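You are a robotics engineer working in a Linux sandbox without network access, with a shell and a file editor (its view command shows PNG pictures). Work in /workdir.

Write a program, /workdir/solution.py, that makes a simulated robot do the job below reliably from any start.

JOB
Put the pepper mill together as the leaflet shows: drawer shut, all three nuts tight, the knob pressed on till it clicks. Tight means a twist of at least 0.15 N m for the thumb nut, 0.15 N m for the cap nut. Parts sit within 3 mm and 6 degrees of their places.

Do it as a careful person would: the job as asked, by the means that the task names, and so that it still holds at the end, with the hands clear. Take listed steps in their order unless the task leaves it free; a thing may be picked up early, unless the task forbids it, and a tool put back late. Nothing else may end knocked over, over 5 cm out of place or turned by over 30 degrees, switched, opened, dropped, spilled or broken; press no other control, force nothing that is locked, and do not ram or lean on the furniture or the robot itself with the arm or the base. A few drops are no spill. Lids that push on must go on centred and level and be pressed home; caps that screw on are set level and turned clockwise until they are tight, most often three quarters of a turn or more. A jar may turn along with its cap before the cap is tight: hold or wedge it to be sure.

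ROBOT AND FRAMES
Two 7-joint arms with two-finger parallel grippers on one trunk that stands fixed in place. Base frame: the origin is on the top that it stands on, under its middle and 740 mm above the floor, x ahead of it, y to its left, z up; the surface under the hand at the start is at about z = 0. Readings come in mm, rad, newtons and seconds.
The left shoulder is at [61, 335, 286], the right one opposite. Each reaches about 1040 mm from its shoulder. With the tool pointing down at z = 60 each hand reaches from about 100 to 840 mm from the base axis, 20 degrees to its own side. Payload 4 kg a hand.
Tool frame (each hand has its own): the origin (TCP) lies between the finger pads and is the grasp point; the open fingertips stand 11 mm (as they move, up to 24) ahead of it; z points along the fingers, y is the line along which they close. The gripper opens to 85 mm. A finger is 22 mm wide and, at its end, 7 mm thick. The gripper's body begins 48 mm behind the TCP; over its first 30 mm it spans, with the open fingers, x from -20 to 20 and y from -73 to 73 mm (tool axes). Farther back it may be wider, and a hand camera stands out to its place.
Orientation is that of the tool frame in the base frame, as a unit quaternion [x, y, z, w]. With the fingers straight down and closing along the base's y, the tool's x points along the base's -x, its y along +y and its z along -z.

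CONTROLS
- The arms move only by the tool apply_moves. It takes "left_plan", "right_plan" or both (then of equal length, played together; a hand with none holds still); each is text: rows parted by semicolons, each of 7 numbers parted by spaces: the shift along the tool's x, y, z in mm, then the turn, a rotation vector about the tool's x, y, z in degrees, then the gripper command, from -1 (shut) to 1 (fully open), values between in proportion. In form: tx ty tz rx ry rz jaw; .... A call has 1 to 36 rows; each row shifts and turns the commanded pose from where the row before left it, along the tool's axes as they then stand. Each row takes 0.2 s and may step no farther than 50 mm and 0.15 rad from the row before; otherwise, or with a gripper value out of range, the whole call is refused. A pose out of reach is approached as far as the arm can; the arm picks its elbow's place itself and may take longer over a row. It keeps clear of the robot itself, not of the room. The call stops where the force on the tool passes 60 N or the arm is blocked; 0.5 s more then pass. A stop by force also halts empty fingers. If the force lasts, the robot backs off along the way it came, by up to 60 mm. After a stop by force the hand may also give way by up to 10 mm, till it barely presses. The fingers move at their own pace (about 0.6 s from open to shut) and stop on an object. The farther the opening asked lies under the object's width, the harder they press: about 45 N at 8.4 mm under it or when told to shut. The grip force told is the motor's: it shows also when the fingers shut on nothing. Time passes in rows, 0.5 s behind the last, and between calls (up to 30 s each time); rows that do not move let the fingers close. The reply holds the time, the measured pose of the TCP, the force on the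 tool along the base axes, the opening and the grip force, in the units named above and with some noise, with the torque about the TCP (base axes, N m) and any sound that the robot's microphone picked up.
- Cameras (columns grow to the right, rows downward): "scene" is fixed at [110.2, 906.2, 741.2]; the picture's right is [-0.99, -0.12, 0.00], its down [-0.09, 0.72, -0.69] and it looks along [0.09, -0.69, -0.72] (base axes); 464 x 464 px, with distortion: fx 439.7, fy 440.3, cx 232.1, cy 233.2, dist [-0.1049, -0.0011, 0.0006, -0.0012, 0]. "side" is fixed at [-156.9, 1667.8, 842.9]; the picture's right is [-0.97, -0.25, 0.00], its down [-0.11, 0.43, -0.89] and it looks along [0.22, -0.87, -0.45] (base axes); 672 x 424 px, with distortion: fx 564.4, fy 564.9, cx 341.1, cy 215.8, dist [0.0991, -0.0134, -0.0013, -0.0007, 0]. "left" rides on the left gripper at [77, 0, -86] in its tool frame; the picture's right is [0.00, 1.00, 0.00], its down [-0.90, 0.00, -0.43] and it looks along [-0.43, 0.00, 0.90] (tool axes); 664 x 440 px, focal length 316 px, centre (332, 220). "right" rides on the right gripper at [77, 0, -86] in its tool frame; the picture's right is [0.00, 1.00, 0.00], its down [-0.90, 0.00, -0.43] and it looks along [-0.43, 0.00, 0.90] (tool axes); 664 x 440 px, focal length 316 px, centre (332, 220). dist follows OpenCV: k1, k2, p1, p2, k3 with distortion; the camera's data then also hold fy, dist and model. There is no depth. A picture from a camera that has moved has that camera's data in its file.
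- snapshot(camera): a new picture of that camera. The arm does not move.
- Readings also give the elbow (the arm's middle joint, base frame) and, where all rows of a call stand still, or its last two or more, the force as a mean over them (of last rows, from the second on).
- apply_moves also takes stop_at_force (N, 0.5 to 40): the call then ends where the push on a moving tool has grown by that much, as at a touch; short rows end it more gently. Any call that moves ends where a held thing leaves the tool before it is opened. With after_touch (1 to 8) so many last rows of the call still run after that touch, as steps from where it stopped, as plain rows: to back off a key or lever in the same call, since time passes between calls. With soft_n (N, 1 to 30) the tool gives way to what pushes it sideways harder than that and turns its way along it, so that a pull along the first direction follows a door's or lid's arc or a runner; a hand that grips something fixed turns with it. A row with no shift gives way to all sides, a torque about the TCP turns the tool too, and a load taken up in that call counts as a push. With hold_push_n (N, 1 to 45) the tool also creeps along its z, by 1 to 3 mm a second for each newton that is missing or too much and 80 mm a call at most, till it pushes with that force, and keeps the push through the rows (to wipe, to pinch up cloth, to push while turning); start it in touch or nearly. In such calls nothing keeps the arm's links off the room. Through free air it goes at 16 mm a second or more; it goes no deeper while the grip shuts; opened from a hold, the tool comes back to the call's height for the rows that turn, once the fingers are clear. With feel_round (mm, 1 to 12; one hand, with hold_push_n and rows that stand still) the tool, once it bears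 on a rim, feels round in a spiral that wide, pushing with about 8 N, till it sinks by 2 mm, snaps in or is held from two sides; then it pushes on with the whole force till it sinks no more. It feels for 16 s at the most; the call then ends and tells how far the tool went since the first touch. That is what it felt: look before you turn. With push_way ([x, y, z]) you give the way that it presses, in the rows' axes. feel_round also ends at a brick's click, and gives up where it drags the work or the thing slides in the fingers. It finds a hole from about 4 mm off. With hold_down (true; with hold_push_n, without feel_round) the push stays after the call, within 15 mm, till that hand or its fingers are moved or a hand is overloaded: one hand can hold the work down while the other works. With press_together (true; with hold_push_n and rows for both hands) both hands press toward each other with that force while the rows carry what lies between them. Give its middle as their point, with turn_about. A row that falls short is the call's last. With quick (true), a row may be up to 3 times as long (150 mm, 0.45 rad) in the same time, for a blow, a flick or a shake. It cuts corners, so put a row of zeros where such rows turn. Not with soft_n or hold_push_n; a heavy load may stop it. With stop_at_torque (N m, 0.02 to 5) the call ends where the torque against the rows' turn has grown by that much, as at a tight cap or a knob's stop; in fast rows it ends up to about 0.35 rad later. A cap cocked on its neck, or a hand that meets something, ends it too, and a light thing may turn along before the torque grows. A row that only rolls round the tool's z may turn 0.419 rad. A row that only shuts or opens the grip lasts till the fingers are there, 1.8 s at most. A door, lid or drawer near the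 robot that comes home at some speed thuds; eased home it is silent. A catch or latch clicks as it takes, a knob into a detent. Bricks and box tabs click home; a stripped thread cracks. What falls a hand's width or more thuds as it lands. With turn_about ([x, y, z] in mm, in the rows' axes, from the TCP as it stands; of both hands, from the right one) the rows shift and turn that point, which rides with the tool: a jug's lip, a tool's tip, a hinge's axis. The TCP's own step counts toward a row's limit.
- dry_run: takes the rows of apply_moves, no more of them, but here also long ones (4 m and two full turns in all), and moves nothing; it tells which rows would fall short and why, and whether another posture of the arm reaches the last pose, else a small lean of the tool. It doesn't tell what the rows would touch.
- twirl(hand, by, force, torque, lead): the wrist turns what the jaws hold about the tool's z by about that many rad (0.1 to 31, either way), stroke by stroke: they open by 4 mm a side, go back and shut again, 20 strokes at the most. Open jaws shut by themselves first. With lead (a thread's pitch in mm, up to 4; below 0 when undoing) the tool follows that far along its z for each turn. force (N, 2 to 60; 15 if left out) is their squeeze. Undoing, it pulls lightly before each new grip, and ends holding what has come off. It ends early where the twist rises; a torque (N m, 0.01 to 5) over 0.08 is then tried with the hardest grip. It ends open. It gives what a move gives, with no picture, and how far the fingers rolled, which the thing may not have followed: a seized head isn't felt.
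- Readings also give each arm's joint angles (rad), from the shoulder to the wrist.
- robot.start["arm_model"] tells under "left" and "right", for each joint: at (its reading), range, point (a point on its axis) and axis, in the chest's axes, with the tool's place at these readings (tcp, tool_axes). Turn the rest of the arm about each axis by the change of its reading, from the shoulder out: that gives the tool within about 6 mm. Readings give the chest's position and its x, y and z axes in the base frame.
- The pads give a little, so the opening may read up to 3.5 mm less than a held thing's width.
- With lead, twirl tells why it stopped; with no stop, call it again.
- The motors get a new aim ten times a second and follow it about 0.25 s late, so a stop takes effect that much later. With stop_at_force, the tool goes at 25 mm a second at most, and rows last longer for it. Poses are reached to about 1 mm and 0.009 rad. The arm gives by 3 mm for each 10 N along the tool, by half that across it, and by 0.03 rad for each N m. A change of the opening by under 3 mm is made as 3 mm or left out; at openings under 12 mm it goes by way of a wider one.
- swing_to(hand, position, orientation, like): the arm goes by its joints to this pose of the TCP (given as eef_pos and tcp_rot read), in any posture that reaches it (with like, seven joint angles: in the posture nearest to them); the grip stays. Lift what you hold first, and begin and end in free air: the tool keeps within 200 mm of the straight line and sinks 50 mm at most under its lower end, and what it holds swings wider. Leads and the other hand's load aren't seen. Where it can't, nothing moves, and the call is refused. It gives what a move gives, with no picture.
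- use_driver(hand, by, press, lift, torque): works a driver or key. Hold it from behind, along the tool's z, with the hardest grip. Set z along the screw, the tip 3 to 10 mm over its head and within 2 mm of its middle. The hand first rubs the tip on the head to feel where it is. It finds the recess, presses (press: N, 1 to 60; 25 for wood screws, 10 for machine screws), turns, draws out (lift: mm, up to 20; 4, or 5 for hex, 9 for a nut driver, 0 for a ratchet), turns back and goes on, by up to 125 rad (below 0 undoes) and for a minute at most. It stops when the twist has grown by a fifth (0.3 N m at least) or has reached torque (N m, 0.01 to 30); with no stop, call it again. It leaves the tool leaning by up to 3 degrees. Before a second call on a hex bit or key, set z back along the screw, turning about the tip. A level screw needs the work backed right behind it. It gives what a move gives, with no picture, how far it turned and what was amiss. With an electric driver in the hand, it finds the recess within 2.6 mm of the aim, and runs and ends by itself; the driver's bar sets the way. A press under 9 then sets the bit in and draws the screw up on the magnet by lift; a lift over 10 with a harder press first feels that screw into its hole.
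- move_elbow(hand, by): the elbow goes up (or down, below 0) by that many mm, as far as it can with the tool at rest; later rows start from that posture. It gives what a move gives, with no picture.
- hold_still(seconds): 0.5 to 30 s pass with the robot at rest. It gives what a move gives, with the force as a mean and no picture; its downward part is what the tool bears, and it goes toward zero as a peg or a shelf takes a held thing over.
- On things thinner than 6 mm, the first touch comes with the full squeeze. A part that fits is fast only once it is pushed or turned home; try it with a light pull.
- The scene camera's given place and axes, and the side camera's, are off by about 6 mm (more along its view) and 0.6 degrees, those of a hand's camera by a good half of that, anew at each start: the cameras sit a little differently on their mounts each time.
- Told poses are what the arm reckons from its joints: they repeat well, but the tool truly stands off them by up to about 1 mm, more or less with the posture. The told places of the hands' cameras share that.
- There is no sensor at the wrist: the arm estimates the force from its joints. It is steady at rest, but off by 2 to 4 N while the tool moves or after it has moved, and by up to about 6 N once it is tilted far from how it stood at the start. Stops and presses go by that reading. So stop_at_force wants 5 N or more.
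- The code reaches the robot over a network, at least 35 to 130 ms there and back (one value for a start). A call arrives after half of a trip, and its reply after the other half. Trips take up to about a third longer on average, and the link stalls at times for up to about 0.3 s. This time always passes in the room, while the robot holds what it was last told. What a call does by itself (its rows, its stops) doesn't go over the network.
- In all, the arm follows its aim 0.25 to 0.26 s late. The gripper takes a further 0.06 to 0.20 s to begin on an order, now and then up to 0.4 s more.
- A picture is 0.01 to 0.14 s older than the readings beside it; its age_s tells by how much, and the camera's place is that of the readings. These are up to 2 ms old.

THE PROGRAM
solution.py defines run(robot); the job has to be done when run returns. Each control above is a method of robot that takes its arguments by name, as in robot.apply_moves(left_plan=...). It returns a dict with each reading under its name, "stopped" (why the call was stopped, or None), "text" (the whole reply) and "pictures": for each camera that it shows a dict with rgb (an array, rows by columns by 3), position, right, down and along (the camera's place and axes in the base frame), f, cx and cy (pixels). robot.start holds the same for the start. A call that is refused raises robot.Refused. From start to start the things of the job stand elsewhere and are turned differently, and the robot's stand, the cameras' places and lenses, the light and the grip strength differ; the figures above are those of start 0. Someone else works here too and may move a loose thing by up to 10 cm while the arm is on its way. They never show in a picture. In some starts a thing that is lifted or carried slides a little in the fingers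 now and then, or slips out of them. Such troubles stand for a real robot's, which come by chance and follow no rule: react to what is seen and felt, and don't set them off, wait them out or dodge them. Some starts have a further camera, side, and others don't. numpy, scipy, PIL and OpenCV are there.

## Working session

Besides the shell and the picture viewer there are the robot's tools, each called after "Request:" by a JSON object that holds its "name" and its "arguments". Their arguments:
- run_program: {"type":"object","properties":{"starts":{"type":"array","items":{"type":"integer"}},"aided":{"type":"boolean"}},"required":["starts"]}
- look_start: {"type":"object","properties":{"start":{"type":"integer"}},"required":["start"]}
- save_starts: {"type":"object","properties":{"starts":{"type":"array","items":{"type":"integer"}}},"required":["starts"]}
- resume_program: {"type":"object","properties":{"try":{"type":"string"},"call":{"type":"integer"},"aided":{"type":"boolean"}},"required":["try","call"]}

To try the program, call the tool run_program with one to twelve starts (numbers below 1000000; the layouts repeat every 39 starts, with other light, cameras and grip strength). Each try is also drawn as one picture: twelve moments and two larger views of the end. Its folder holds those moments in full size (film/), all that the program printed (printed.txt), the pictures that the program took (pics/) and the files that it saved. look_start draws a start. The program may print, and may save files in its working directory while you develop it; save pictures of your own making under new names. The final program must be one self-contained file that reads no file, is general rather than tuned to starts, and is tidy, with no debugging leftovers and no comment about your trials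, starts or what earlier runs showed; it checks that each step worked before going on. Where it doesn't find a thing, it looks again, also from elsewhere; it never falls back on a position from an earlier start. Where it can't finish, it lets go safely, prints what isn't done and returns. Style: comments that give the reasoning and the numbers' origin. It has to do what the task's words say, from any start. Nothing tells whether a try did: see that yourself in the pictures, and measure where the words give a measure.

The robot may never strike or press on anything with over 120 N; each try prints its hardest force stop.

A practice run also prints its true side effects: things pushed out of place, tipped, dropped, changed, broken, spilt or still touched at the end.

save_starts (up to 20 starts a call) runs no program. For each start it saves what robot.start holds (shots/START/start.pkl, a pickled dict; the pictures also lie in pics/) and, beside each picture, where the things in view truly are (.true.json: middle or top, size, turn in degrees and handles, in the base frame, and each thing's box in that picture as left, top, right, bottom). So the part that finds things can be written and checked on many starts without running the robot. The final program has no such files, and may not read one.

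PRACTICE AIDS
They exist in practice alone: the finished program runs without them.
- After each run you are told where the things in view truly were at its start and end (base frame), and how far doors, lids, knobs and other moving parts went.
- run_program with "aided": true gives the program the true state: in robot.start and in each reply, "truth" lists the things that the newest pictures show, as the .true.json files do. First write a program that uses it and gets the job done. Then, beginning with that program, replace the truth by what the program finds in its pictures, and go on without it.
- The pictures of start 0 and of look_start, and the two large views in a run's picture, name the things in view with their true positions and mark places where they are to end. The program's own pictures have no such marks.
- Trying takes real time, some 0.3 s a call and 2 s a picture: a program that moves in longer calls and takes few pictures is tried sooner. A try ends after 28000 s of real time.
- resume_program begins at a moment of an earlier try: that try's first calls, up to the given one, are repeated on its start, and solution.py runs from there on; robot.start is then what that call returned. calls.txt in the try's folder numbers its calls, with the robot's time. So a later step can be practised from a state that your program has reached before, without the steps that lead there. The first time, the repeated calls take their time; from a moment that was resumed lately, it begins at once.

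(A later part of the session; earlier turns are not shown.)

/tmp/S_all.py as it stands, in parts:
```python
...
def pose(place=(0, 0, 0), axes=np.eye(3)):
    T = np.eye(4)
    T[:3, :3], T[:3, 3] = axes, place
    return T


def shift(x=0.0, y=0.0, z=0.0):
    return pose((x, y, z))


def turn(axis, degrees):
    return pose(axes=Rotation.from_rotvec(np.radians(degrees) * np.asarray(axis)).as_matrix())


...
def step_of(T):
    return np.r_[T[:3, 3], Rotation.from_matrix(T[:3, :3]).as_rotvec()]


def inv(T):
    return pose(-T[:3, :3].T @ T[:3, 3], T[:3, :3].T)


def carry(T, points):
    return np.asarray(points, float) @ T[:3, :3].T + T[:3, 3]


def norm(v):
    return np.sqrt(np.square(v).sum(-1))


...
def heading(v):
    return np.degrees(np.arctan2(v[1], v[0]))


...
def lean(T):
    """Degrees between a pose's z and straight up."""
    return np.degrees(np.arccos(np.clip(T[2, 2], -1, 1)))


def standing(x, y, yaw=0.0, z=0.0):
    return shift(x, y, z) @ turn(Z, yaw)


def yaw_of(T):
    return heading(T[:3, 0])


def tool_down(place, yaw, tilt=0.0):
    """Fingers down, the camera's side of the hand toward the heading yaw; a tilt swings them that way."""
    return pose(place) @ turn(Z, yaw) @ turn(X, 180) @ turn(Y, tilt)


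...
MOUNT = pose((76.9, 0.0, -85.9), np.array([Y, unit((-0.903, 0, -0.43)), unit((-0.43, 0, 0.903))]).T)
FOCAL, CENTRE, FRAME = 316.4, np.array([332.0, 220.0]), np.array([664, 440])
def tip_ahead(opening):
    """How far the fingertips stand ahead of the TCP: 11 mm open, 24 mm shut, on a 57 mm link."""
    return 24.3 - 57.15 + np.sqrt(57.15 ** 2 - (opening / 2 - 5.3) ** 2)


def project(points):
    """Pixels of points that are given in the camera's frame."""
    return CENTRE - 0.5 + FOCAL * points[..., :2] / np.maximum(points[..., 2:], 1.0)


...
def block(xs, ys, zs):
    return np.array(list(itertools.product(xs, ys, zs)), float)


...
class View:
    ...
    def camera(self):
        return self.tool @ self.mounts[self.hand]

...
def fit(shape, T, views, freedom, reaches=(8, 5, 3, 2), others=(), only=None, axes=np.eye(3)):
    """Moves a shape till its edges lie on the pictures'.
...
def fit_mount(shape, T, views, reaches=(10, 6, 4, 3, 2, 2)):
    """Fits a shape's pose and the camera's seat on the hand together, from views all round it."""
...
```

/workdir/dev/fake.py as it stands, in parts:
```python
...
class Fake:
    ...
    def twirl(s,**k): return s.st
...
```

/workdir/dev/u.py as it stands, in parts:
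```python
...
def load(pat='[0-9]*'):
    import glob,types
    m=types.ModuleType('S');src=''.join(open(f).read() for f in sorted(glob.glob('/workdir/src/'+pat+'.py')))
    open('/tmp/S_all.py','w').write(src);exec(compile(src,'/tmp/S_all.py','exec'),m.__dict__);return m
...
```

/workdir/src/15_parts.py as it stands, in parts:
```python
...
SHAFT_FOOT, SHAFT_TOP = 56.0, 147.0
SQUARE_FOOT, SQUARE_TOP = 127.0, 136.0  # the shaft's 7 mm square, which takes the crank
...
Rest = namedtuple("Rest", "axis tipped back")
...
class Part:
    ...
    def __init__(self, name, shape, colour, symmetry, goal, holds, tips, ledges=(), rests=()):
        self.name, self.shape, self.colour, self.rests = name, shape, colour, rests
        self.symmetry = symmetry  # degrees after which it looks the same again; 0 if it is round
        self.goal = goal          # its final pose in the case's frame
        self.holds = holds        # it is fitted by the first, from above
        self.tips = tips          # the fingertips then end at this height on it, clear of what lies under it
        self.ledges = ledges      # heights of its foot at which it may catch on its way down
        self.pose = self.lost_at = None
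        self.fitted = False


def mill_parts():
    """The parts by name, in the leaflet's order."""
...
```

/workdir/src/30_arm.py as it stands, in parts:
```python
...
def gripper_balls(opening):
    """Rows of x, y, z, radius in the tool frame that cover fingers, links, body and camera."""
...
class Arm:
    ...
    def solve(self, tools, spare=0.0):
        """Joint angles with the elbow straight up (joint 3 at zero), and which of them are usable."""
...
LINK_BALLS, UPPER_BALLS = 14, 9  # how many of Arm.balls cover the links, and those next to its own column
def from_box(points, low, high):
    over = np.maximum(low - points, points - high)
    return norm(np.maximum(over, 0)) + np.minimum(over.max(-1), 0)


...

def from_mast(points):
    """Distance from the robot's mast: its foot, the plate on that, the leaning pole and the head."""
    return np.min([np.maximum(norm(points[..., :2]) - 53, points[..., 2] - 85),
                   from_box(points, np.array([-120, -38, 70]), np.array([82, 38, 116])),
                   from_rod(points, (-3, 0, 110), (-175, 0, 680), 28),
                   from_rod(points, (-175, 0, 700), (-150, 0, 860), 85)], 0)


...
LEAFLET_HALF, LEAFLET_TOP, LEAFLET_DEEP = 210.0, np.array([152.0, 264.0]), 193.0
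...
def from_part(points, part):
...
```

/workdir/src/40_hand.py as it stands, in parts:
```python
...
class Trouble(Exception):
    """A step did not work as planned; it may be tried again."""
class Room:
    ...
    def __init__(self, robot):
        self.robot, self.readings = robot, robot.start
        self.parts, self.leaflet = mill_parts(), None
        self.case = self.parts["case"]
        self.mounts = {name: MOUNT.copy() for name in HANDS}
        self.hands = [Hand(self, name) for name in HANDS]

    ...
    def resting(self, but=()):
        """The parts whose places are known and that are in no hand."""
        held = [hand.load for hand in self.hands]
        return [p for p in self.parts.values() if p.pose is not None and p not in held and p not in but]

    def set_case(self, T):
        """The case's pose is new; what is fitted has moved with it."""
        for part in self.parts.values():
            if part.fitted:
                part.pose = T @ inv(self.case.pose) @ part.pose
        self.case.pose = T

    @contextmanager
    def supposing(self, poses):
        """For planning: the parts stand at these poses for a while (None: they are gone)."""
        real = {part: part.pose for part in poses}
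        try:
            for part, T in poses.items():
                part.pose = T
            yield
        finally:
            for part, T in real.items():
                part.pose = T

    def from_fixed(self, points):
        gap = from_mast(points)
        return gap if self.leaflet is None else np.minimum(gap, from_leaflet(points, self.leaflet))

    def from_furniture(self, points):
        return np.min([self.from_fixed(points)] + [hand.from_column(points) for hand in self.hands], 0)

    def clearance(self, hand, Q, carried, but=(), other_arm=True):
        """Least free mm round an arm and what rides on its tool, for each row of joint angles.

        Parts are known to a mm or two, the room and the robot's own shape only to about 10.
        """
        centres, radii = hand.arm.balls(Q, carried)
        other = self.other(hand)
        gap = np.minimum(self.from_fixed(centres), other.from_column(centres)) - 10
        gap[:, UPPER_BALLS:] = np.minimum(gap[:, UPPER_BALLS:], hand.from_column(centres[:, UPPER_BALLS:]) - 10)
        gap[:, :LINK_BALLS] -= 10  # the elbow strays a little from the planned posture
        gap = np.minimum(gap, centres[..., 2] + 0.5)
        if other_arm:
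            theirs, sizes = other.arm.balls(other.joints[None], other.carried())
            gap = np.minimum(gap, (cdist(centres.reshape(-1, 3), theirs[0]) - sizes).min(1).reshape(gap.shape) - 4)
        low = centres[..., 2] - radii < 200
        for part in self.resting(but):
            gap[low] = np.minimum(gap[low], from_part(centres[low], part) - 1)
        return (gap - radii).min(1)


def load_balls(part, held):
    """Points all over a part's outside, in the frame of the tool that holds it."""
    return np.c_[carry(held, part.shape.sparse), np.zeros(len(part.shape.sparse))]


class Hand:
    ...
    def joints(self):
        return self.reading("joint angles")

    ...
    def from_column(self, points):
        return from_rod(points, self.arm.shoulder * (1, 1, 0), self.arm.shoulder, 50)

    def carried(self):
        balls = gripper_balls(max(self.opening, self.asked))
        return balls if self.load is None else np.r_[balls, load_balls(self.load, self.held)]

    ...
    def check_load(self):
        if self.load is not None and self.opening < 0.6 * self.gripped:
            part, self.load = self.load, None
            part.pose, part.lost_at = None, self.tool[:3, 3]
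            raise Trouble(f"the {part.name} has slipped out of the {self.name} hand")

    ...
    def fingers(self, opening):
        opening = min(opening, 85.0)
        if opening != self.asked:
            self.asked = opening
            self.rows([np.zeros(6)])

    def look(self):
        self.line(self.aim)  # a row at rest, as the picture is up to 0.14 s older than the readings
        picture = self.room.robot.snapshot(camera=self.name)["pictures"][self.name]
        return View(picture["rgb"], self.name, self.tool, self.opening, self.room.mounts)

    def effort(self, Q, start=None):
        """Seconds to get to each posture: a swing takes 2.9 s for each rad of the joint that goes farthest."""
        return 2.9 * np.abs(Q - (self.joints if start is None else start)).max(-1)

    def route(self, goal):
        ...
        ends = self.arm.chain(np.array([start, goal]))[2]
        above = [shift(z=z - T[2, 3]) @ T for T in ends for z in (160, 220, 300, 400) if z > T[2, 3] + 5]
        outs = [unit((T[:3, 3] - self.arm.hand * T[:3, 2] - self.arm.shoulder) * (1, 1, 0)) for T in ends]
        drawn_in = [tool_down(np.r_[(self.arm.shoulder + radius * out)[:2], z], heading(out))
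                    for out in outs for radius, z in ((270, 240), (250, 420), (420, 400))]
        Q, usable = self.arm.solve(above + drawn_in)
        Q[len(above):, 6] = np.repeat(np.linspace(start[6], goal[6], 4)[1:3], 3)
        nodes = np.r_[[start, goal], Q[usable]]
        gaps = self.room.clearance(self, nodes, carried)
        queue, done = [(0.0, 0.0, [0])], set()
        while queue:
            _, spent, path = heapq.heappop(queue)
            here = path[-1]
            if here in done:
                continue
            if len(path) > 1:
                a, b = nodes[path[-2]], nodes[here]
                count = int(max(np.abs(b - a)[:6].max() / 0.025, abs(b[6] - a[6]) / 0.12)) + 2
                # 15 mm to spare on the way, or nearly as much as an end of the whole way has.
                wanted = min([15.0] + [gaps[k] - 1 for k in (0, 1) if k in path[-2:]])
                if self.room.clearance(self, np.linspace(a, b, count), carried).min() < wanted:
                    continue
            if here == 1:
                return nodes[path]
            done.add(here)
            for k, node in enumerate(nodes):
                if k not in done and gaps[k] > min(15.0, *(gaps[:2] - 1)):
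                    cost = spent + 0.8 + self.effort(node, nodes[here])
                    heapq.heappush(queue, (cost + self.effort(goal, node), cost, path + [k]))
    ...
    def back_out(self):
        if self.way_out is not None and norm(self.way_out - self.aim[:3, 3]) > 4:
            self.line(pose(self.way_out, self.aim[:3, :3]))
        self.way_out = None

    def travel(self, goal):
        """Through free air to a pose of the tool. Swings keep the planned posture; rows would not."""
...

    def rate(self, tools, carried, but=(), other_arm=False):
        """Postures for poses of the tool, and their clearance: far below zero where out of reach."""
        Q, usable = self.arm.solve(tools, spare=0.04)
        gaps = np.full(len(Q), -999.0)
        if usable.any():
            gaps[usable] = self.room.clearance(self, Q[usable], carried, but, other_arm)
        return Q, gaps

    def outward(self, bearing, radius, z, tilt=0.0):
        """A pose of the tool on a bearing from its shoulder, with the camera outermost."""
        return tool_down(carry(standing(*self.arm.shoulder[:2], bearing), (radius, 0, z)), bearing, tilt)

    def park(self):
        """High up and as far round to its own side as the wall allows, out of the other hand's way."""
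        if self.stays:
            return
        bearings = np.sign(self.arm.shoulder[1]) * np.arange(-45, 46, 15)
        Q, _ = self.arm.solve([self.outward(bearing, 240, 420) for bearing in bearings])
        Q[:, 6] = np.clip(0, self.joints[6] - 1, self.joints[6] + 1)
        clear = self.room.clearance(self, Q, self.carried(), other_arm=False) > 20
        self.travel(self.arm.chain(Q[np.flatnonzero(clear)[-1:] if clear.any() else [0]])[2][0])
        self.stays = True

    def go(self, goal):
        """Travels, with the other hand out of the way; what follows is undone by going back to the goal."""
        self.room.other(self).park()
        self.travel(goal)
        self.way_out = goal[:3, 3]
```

View /workdir/pics/m.png

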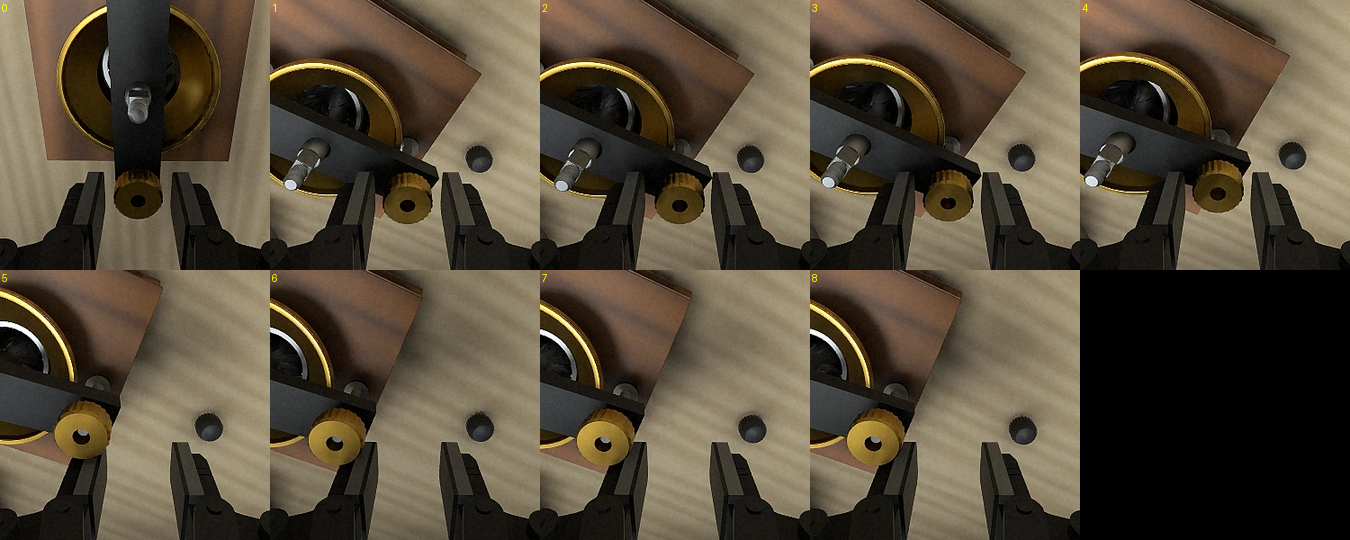

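```bash
cd /workdir
python - <<'E'
import pickle
P=pickle.load(open('/workdir/runs/006_start18/v/0148.pkl','rb'));print({k:v for k,v in P['state'].items() if not k.startswith(('left','right'))})
print([t['name'] for t in P['truth']])
E
python - <<'E'
import re
p='/workdir/src/15_parts.py';s=open(p).read()
s=s.replace('''        self.pose = self.lost_at = None
        self.fitted = False
''','''        self.pose = None          # where it was last seen
        self.found = False        # whether it is taken to be there still
        self.seat = None          # once it is on the mill, its pose in the case's frame
        self.done = False         # home, and for a nut tight
''')
open(p,'w').write(s)
p='/workdir/src/40_hand.py';s=open(p).read()
s=s.replace('''        """The parts whose places are known and that are in no hand."""
        held = [hand.load for hand in self.hands]
        return [p for p in self.parts.values() if p.pose is not None and p not in held and p not in but]
''','''        """The parts whose places are known and that are in no hand."""
        held = [hand.load for hand in self.hands]
        return [p for p in self.parts.values() if p.found and p not in held and p not in but]

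    def fitted(self):
        return [p for p in self.parts.values() if p.seat is not None]
''')
s=s.replace('''        for part in self.parts.values():
            if part.fitted:
                part.pose = T @ inv(self.case.pose) @ part.pose
        self.case.pose = T
''','''        self.case.pose = T
        for part in self.fitted():
            part.pose = T @ part.seat

    def set_seat(self, part, seat):
        part.seat, part.pose = seat, self.case.pose @ seat
''')
s=s.replace('''        real = {part: part.pose for part in poses}
        try:
            for part, T in poses.items():
                part.pose = T
            yield
        finally:
            for part, T in real.items():
                part.pose = T
''','''        real = {part: (part.pose, part.found) for part in poses}
        try:
            for part, T in poses.items():
                part.pose, part.found = T, T is not None
            yield
        finally:
            for part in poses:
                part.pose, part.found = real[part]
''')
s=s.replace('''        self.parts, self.leaflet = mill_parts(), None
''','''        self.parts, self.leaflet, self.berth = mill_parts(), None, None
        self.chance, self.misses = np.random.default_rng(0), 0
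''')
s=s.replace('''    def from_fixed(self, points):''','''    def whim(self, count):
        """Chance costs that grow with each miss, so that a step isn't tried the same way again."""
        return 2.0 * self.misses * self.chance.random(count)

    def from_fixed(self, points):''')
a=s.index('    def clearance(');b=s.index('def load_balls')
s=s[:a]+'''    def clearance(self, hand, Q, carried, but=(), under_way=False):
        """Least free mm round an arm and what rides on its tool, for each row of joint angles.

        Parts are known to a mm or two, the room and the robot's own shape only to about 10. At work the
        fingers may come close to the table, and the other arm is sent away; under way both count in full.
        """
        centres, radii = hand.arm.balls(Q, carried)
        other, heights = self.other(hand), centres[..., 2]
        gap = np.minimum(self.from_fixed(centres), other.from_column(centres)) - 10
        gap[:, UPPER_BALLS:] = np.minimum(gap[:, UPPER_BALLS:], hand.from_column(centres[:, UPPER_BALLS:]) - 10)
        gap[:, :LINK_BALLS] -= 10  # the elbow strays a little from the planned posture
        if under_way:
            gap = np.min([gap, heights, from_balls(centres, *other.arm.balls(other.joints[None], other.carried()))], 0)
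        gap[heights - radii < 0.5] = -99
        low = heights - radii < 200
        for part in self.resting(but):
            gap[low] = np.minimum(gap[low], from_part(centres[low], part) - 1)
        return (gap - radii).min(1)


'''+s[b:]
s=s.replace('''            part.pose, part.lost_at = None, self.tool[:3, 3]
''','''            part.pose, part.found = self.tool @ self.held, False
''')
s=s.replace('self.room.clearance(self, nodes, carried)','self.room.clearance(self, nodes, carried, under_way=True)')
s=s.replace('np.linspace(a, b, count), carried).min()','np.linspace(a, b, count), carried, under_way=True).min()')
s=s.replace('def rate(self, tools, carried, but=(), other_arm=False):','def rate(self, tools, carried, but=()):').replace('carried, but, other_arm)','carried, but)').replace(', other_arm=False) > 20',') > 20')
open(p,'w').write(s)
p='/workdir/src/30_arm.py';s=open(p).read()
s=s.replace('''def from_mast(''','''def from_balls(points, centres, radii):
    """Distance from an arm's balls, in one posture or in several."""
    apart = cdist(points.reshape(-1, 3), centres.reshape(-1, 3)) - np.tile(radii, len(centres))
    return apart.min(1).reshape(points.shape[:-1])


def from_mast(''')
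open(p,'w').write(s)
E
cat > src/50_spot.py <<'E'


# ----------------------------------------------------------------------------
# Telling the things in a picture
# ----------------------------------------------------------------------------

def find_leaflet(room, views):
    raise NotImplementedError


def spot(room, view, parts):
    raise NotImplementedError
E
cat > src/60_find.py <<'E'


# ----------------------------------------------------------------------------
# Looking for things, and keeping track of them
# ----------------------------------------------------------------------------

# Places to look from: mm from the shoulder, height, and tilt of the tool.
LOOKOUTS = [(330, 420, 25), (480, 330, 15), (330, 300, 0), (600, 260, 15)]


def first_look(room):
    """Finds the leaflet, and with it the wall. Till then each arm keeps to the bearing on which it already lies."""
    bearings, views = [], []
    for hand in room.hands:
        out = (hand.tool[:3, 3] - hand.arm.shoulder)[:2]
        bearings.append(heading(out))
        hand.line(pose(hand.outward(heading(out), min(norm(out), 330), 440)[:3, 3], hand.aim[:3, :3]))
    for inward in (0, 25):
        for hand, bearing in zip(room.hands, bearings):
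            hand.travel(hand.outward(bearing - inward * np.sign(hand.arm.shoulder[1]), 330, 450, 40))
            views.append(hand.look())
        room.leaflet = find_leaflet(room, views)
        if room.leaflet is not None:
            for view in views:
                spot(room, view, [p for p in room.parts.values() if not p.found])
            return
    raise Trouble("the leaflet is not to be seen")


def sightlines(room, camera, points):
    """How well a camera sees each point of the table, from 0 to 1."""
    eye, local = camera[:3, 3], carry(inv(camera), points)
    pixels, far = project(local), norm(local)
    # Rows from 270 on hold the fingers. At 700 mm a nut is down to 10 pixels.
    seen = (local[:, 2] > 50) & ((pixels > 25) & (pixels < (FRAME[0] - 25, 270))).all(1) & (eye[2] > 0.55 * far)
    way = points[seen, None] + (eye - points[seen])[:, None] * np.linspace(0.03, 0.7, 10)[:, None]
    gaps = [room.from_furniture(way)] + [from_part(way, p) for p in room.resting() if p.shape.high[0] > 30]
    seen[seen] = np.min(gaps, 0).min(1) > 8
    return seen * np.clip((700 - far) / 300, 0, 1)


def search(room):
    """Looks from one place after another, always where most is still unseen, till every part is found."""
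    missing = [p for p in room.parts.values() if not p.found]
    if not missing:
        return
    # The work is laid out before the leaflet; what was moved or dropped lies near where it was.
    layout = block(np.arange(-640, 180, 30), np.arange(-690, 691, 30), [12])
    grid = carry(room.leaflet, layout)
    anywhere = 1 / (1 + norm((layout[:, :2] + (200, 0)) / (330, 560)) ** 8)
    likely = {p: anywhere if p.pose is None else 1 / (1 + (norm(grid[:, :2] - p.pose[:2, 3]) / 120) ** 4)
              for p in missing}
    lookouts = []
    for hand in room.hands:
        tools = [hand.outward(bearing, *place) for bearing in range(-140, 141, 20) for place in LOOKOUTS]
        lookouts += [(hand, T, q) for T, q, gap in zip(tools, *hand.rate(tools, gripper_balls(85))) if gap > 15]
    unseen = np.ones(len(grid))
    for _ in range(24):
        wanted = unseen * sum(likely[p] / likely[p].sum() for p in missing)
        sights = [sightlines(room, T @ MOUNT, grid) for _, T, _ in lookouts]
        best = np.argmax([s @ wanted / (5 + hand.effort(q)) for s, (hand, _, q) in zip(sights, lookouts)])
        hand, T, _ = lookouts.pop(best)
        hand.go(T)
        hand.fingers(85)
        spot(room, hand.look(), missing)
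        unseen *= 1 - 0.85 * sights[best]
        missing = [p for p in missing if not p.found]
        if not missing:
            return
    raise Trouble("not found: " + ", ".join(p.name for p in missing))


def screens(room, view, part):
    """The shapes that may stand between a camera and a part."""
    near = [(p.shape, p.pose) for p in room.resting([part]) if norm(p.pose[:2, 3] - part.pose[:2, 3]) < 170]
    return near + [(h.load.shape, view.tool @ h.held) for h in room.hands if h.name == view.hand and h.load]


def sight_loose(room, view, part):
    """Takes a part's place on the table anew from a close picture, and that of any neighbour that was moved."""
    turns = part.symmetry or 20 < lean(part.pose) < 175
    T, share = fit(part.shape, part.pose, [view], (6, 6, 0, 0, 0, 6 * bool(turns)), (12, 8, 5, 3, 2),
                   screens(room, view, part))
    part.found = share > 0.4
    if part.found:
        part.pose = T
    spot(room, view, [p for p in room.parts.values() if p.seat is None and not (p is part and p.found)])
    if not part.found:
        raise Trouble(f"the {part.name} is not where it was")


def sight_case(room, view):
    """Takes the case's place anew, as it slides at a light push, and that of the shaft's top, which has play."""
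    case, shaft = room.case, room.parts["shaft"]
    T, share = fit(case.shape, case.pose, [view], (5, 5, 0, 0, 0, 3), (14, 8, 5, 3, 2), screens(room, view, case))
    if share < 0.45:
        case.found = False
        spot(room, view, [case])
        raise Trouble("the case is not where it was")
    room.set_case(T)
    if shaft.seat is not None and room.parts["cap nut"].seat is None:
        T, share = fit(shaft.shape, shaft.pose, [view], (0.3, 0.3, 0, 0, 0, 0), (3, 2), screens(room, view, shaft),
                       only=lambda points: points[:, 2] > SQUARE_TOP - SHAFT_FOOT + 2)
        if share > 0.6:
            room.set_seat(shaft, inv(case.pose) @ T)


def sight_load(hand, view):
    """Measures how a part sits in the fingers; whether that is as it was taken, within a little."""
    part, tool = hand.load, view.tool
    # The pads centre it and keep it square to them: it can only slide and turn in their plane.
    T, share = fit(part.shape, tool @ hand.held, [view], (2, 0.5, 0.2, 0.3, 0.3, 0.5), (5, 3, 2), axes=tool[:3, :3])
    pivot = shift(z=tip_ahead(hand.opening) - 6)
    starts = [tool @ shift(x, 0, z) @ pivot @ turn(Y, angle) @ inv(pivot) @ hand.held
              for x, z in ((0, 0), (0, 4), (-4, 2), (4, 2)) for angle in (0, -12, 12)]
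    loose, best = max((fit(part.shape, start, [view], (4, 0.5, 4, 0.3, 10, 0.5), (6, 3, 2), axes=tool[:3, :3])
                       for start in starts[:1 if share > 0.75 else None]), key=lambda found: found[1])
    moved = step_of(inv(T) @ loose)
    slid = best > share + 0.12 and (norm(moved[:3]) > 1.5 or norm(moved[3:]) > 0.05)
    hand.held = inv(tool) @ (loose if slid else T)
    return not slid


def sight_fitted(room, view, part, freedom=(1, 1, 4, 3, 3, 0)):
    """A fitted part's pose in the case's frame, as the picture shows it."""
    T, share = fit(part.shape, part.pose, [view], freedom, others=screens(room, view, part))
    return inv(room.case.pose) @ T if share > 0.4 else None


def calibrate(room, hand):
    """Finds how a hand's camera sits on it: seen from all sides, the case must stay in one place."""
    case, views = room.case, []
    x, y = case.pose[:2, 3]
    bearing = heading((x, y) - hand.arm.shoulder[:2])
    tools = [tool_down((x, y, z), bearing + roll) for roll, z in ((-135, 170), (-45, 220), (45, 170), (135, 220))]
    first, last = hand.effort(hand.arm.solve(tools[::3])[0])
    for tool in tools if first < last else tools[::-1]:
        hand.go(tool)
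        hand.fingers(85)
        views.append(hand.look())
    T, shares = fit_mount(case.shape, case.pose, views, (16, 10, 6, 4, 3, 2, 2))
    if len(shares) < 4 or min(shares) < 0.6:
        room.mounts[hand.name], case.found = MOUNT.copy(), False
        raise Trouble("the case did not show in one place from all sides")
    room.set_case(T)
E
cat > src/70_handle.py <<'E'


# ----------------------------------------------------------------------------
# Taking parts up and putting them down
# ----------------------------------------------------------------------------

FAR, NEAR = 100.0, 40.0  # mm back along the fingers from which a part is looked at before it is gripped
SPARE = 16.0             # the fingers come down this much wider than the part

Grasp = namedtuple("Grasp", "tool width")  # the tool's pose in the part's frame


def fitting_grasps(part):
    """The grips from straight above with which a part can be put into the mill."""
    point, width, across = part.holds[0]
    yaws = np.arange(0, 360, 15) if across is None else heading(across) + np.array([-90, 90])
    if part.name == "drawer":  # with the camera over it, the drawer would hide the case
        yaws = yaws[:1]
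    return [Grasp(tool_down((*point[:2], part.tips), yaw) @ shift(z=-tip_ahead(width)), width) for yaw in yaws]


def any_grasps(part):
    """All grips with level pads on a part as it stands or lies, each with the tool's tilt."""
    for point, width, across in part.holds:
        line = np.cross(Z, part.pose[:3, 2]) if across is None else part.pose[:3, :3] @ across
        if abs(line[2]) > 0.3:
            continue
        yaws = np.arange(0, 360, 20) if norm(line) < 0.3 else heading(line) + np.array([-90, 90])
        for yaw, tilt in itertools.product(yaws, (0, 15, -15, 30, -30, -40, 45, 60, 70)):
            for aside, deep in ((0, 5), (0, 3), (6 * np.sign(tilt), 6)):
                tool = tool_down(carry(part.pose, point), yaw, tilt) @ shift(aside, 0, deep - tip_ahead(width))
                yield Grasp(inv(part.pose) @ tool, width), tilt


def reach_in(hand, part, tools, width, but=()):
    """What each pose of the fingers round a part costs, in seconds; endless where they can't get in."""
    balls = gripper_balls(min(width + SPARE, 85))
    rated = [hand.rate(np.array(tools) @ shift(z=-back), balls, [part, *but]) for back in (0, 20, NEAR)]
    Q, gaps = rated[-1][0], np.min([gaps for _, gaps in rated], 0)
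    # A tight fit between neighbours, and a wrist wound far round, are worth some seconds to avoid.
    return np.where(gaps > 0.5, hand.effort(Q) + np.abs(Q[:, 6]) + 0.5 * np.maximum(15 - gaps, 0), np.inf)


def rate_grasps(hand, part, grasps):
    tools, widths = (np.array(c) for c in zip(*grasps))
    costs = hand.room.whim(len(grasps))
    for width in set(widths):
        same = widths == width
        body = gripper_balls(width)
        body = body[body[:, 3] > 10]  # all but the fingers' ends must keep off the part itself, too
        gaps = [(from_part(carry(part.pose @ tool, body[:, :3]), part) - body[:, 3]).min() for tool in tools[same]]
        costs[same] += np.where(np.array(gaps) > -8, reach_in(hand, part, part.pose @ tools[same], width), np.inf)
    return costs


def take(room, hand, part, grasp):
    """Looks at a part twice on the way in, grips it and lifts it."""
    def at(back):
        return part.pose @ grasp.tool @ shift(z=-back)

    hand.back_out()
    hand.fingers(grasp.width + SPARE)
    backs = (FAR, NEAR) if hand.rate(at(FAR), hand.carried())[1][0] > 5 else (NEAR,)
    hand.go(at(backs[0]))
    for back in backs:
        planned = at(0)
        sight_loose(room, hand.look(at(back)), part)
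        if norm((inv(planned) @ at(0))[:3, 3]) > 15 or lean(inv(planned) @ at(0)) > 10 \
                or abs(yaw_of(inv(planned) @ at(0))) > 20 or np.isinf(rate_grasps(hand, part, [grasp])[0]):
            raise Trouble(f"the {part.name} or a neighbour of it has been moved")
    hand.line(at(NEAR - 5))
    hand.way_out = at(NEAR)[:3, 3]
    if not hand.line(at(0), 4, stop_at_force=10):
        raise Trouble(f"the fingers met something on their way to the {part.name}")
    hand.fingers(0)
    if not -4.5 < hand.opening - grasp.width < 2:
        hand.fingers(grasp.width + SPARE)
        part.found = False
        raise Trouble(f"the fingers did not close on the {part.name} as they should")
    hand.load, hand.gripped = part, hand.opening
    # The pads have centred the part between them; along the other two axes it is where it stood.
    off = (inv(hand.tool) @ at(0))[:3, 3]
    hand.held = shift(off[0], 0, off[2]) @ inv(grasp.tool)
    hand.back_out()


def let_go(hand, spare=SPARE):
    part, hand.load = hand.load, None
    part.pose = hand.tool @ hand.held
    hand.fingers(hand.gripped + spare)


def on_table(part, T):
    """The pose raised or lowered till the part's lowest point is on the table."""
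    return shift(z=-carry(T, part.shape.hull)[:, 2].min()) @ T


def put_down(room, hand, T):
    """Sets the load on the table in that pose, by touch."""
    part = hand.load
    hand.go(T @ inv(hand.held) @ shift(z=-NEAR))
    sight_load(hand, hand.look())
    hand.line(shift(z=10) @ T @ inv(hand.held), 10)
    hand.line(shift(z=-2) @ T @ inv(hand.held), 1.5, stop_at_force=6)
    let_go(hand)
    part.pose = T
    hand.back_out()
    sight_loose(room, hand.look(), part)


def from_table_edge(room, points):
    """How far within the stretch of table that is proven by what stands or stood on it."""
    room.proven = np.r_[room.proven, [p.pose[:2, 3] for p in room.resting()]]
    feet = [(0, 0)] + [hand.arm.shoulder[:2] for hand in room.hands]
    ends = carry(room.leaflet, [(0, LEAFLET_HALF, 0), (0, -LEAFLET_HALF, 0)])[:, :2]
    hull = cv2.convexHull(np.r_[room.proven, feet, ends].astype(np.float32))
    return np.array([cv2.pointPolygonTest(hull, (float(x), float(y)), True) for x, y, _ in points])


# In the case's frame: its foot, and the lane before it in which the drawer and the fingers on its knob come in.
FOOT = np.array([-62, -62, -99]), np.array([62, 62, 999])
LANE = np.array([-49, -196, -99]), np.array([49, -62, 999])


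def free_spots(room, part, near, hands):
    """Places for a part's middle with room for the fingers round it and in the hands' easy reach, the best first."""
    grid = block(np.arange(50, 700, 25), np.arange(-600, 601, 25), [5])
    gaps = [from_part(grid, p) - 25 * (p is room.case) for p in room.resting([part])]
    gaps += [room.from_furniture(grid) - 30, from_table_edge(room, grid) + 25]
    if room.berth is not None:
        gaps += [from_box(carry(inv(room.berth), grid), *FOOT) - 25, from_box(carry(inv(room.berth), grid), *LANE)]
    gap = np.min(gaps, 0) - norm((part.shape.hull - part.shape.middle)[:, :2]).max()
    stretch = np.min([np.abs(norm(grid[:, :2] - hand.arm.shoulder[:2]) - 480) for hand in hands], 0)
    cost = norm(grid[:, :2] - near[:2]) / 100 + 0.1 * np.maximum(50 - gap, 0) + room.whim(len(grid)) / 2
    usable = (gap > 18) & (stretch < 190)
    return grid[usable][np.argsort(cost[usable])][:60]


def place_for(hand, part, grasp, attitude, spots):
    """A pose on the table, leaning as the attitude does, to which the hand can bring the part in that grip."""
    attitude = on_table(part, pose(axes=attitude[:3, :3]) @ pose(-part.shape.middle))
    poses = np.array([standing(x, y, yaw) @ attitude for x, y, _ in spots for yaw in range(0, 360, 30)])
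    if not len(poses):
        return None
    costs = reach_in(hand, part, poses @ grasp.tool, grasp.width) + 0.01 * np.arange(len(poses))
    if part.symmetry and lean(attitude) < 20:  # it must be fit to be taken from there
        costs += np.min([reach_in(h, part, poses @ g.tool, g.width)
                         for h in hand.room.hands for g in fitting_grasps(part)], 0) / 2
    return poses[costs.argmin()] if np.isfinite(costs.min()) else None


def ranked_grasps(room, part):
    """Hand, grip and tilt for each way to take a part that is open, the best first."""
    grasps, tilts = zip(*any_grasps(part))
    costs = np.array([rate_grasps(hand, part, grasps) for hand in room.hands]) + np.abs(tilts) / 6
    order = zip(*np.unravel_index(np.argsort(costs, None, kind="stable"), costs.shape))
    return [(room.hands[h], grasps[k], tilts[k]) for h, k in order if np.isfinite(costs[h, k])]


def restage(room, part, hands=None):
    """Moves a part to a free place within the hands' reach; one that lies is turned up on the way."""
    spots = free_spots(room, part, part.pose[:3, 3], hands or room.hands)
    rest = min([Rest(Z, 0, 0), *part.rests], key=lambda r: abs(r.tipped - lean(part.pose)))
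    for hand, grasp, tilt in ranked_grasps(room, part):
        for after in {tilt + rest.back, tilt - rest.back}:
            attitude = tool_down((0, 0, 0), 0, after) @ inv(grasp.tool)
            if -45 < after < 78 and abs(lean(attitude) - rest.tipped + rest.back) < 6:
                T = place_for(hand, part, grasp, attitude, spots)
                if T is not None:
                    take(room, hand, part, grasp)
                    return put_down(room, hand, T)
    raise Trouble(f"no way to move the {part.name}")


def unload(room, hand):
    """Sets down what a hand still holds after a miss, to take it afresh."""
    part = hand.load
    hand.back_out()
    now = hand.aim @ hand.held
    rest = min([Rest(Z, 0, 0), *part.rests], key=lambda r: lean(now @ turn(r.axis, -r.tipped)))
    T = place_for(hand, part, Grasp(inv(hand.held), hand.gripped), turn(rest.axis, rest.tipped),
                  free_spots(room, part, now[:3, 3], [hand]))
    if T is None:
        raise Trouble(f"no free place for the {part.name}")
    put_down(room, hand, T)


def fetch(room, part, goals):
    """Takes a part in a grip that can fit it. goals(held) gives the part's poses at the mill, one of which must do."""
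    mill = [room.case, *room.fitted()]
    for _ in range(4):
        grasps = fitting_grasps(part)
        there = np.array([[reach_in(hand, part, [T @ g.tool for T in goals(inv(g.tool))], g.width, mill).min()
                           for g in grasps[:2]] * (len(grasps) // len(grasps[:2])) for hand in room.hands])
        if np.isinf(there).all():
            raise Trouble(f"no hand reaches the place of the {part.name}")
        costs = there / 4 + [rate_grasps(hand, part, grasps) for hand in room.hands]
        if lean(part.pose) < 20 and np.isfinite(costs.min()):
            h, k = np.unravel_index(costs.argmin(), costs.shape)
            take(room, room.hands[h], part, grasps[k])
            return room.hands[h]
        restage(room, part, [hand for hand, row in zip(room.hands, there) if np.isfinite(row).any()])
    raise Trouble(f"the {part.name} can't be got into a grip that fits it")
E
python - <<'E'
p='/workdir/src/40_hand.py';s=open(p).read()
s=s.replace('''        self.chance, self.misses''','''        self.proven = np.zeros((0, 2))  # points where something has stood, so that there is table
        self.chance, self.misses''')
s=s.replace('''    def look(self):
        self.line(self.aim)  # a row at rest, as the picture is up to 0.14 s older than the readings
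''','''    def look(self, place=None):
        if place is not None and not np.allclose(place, self.aim, atol=0.01):
            self.line(place, 15)
        self.line(self.aim)  # a row at rest, as the picture is up to 0.14 s older than the readings
''')
open(p,'w').write(s)
E
```

```text
{'stopped': 'the twist at the wrist rose to the torque asked for', 'time_s': 401.6, 'chest position': [-0.0, 0.1, 285.6], 'chest axes': [[1.0, 0.0, 0.0], [0.0, 1.0, 0.0], [0.0, 0.0, 1.0]], 'fingers rolled': 11.903, 'strokes': 6}
['mill case', 'mill drawer', 'ring burr', 'burr shaft', 'hopper', 'bridge bar', 'spacer sleeve', 'crank', 'thumb nut', 'thumb nut', 'cap nut', 'wooden knob', 'leaflet']
```

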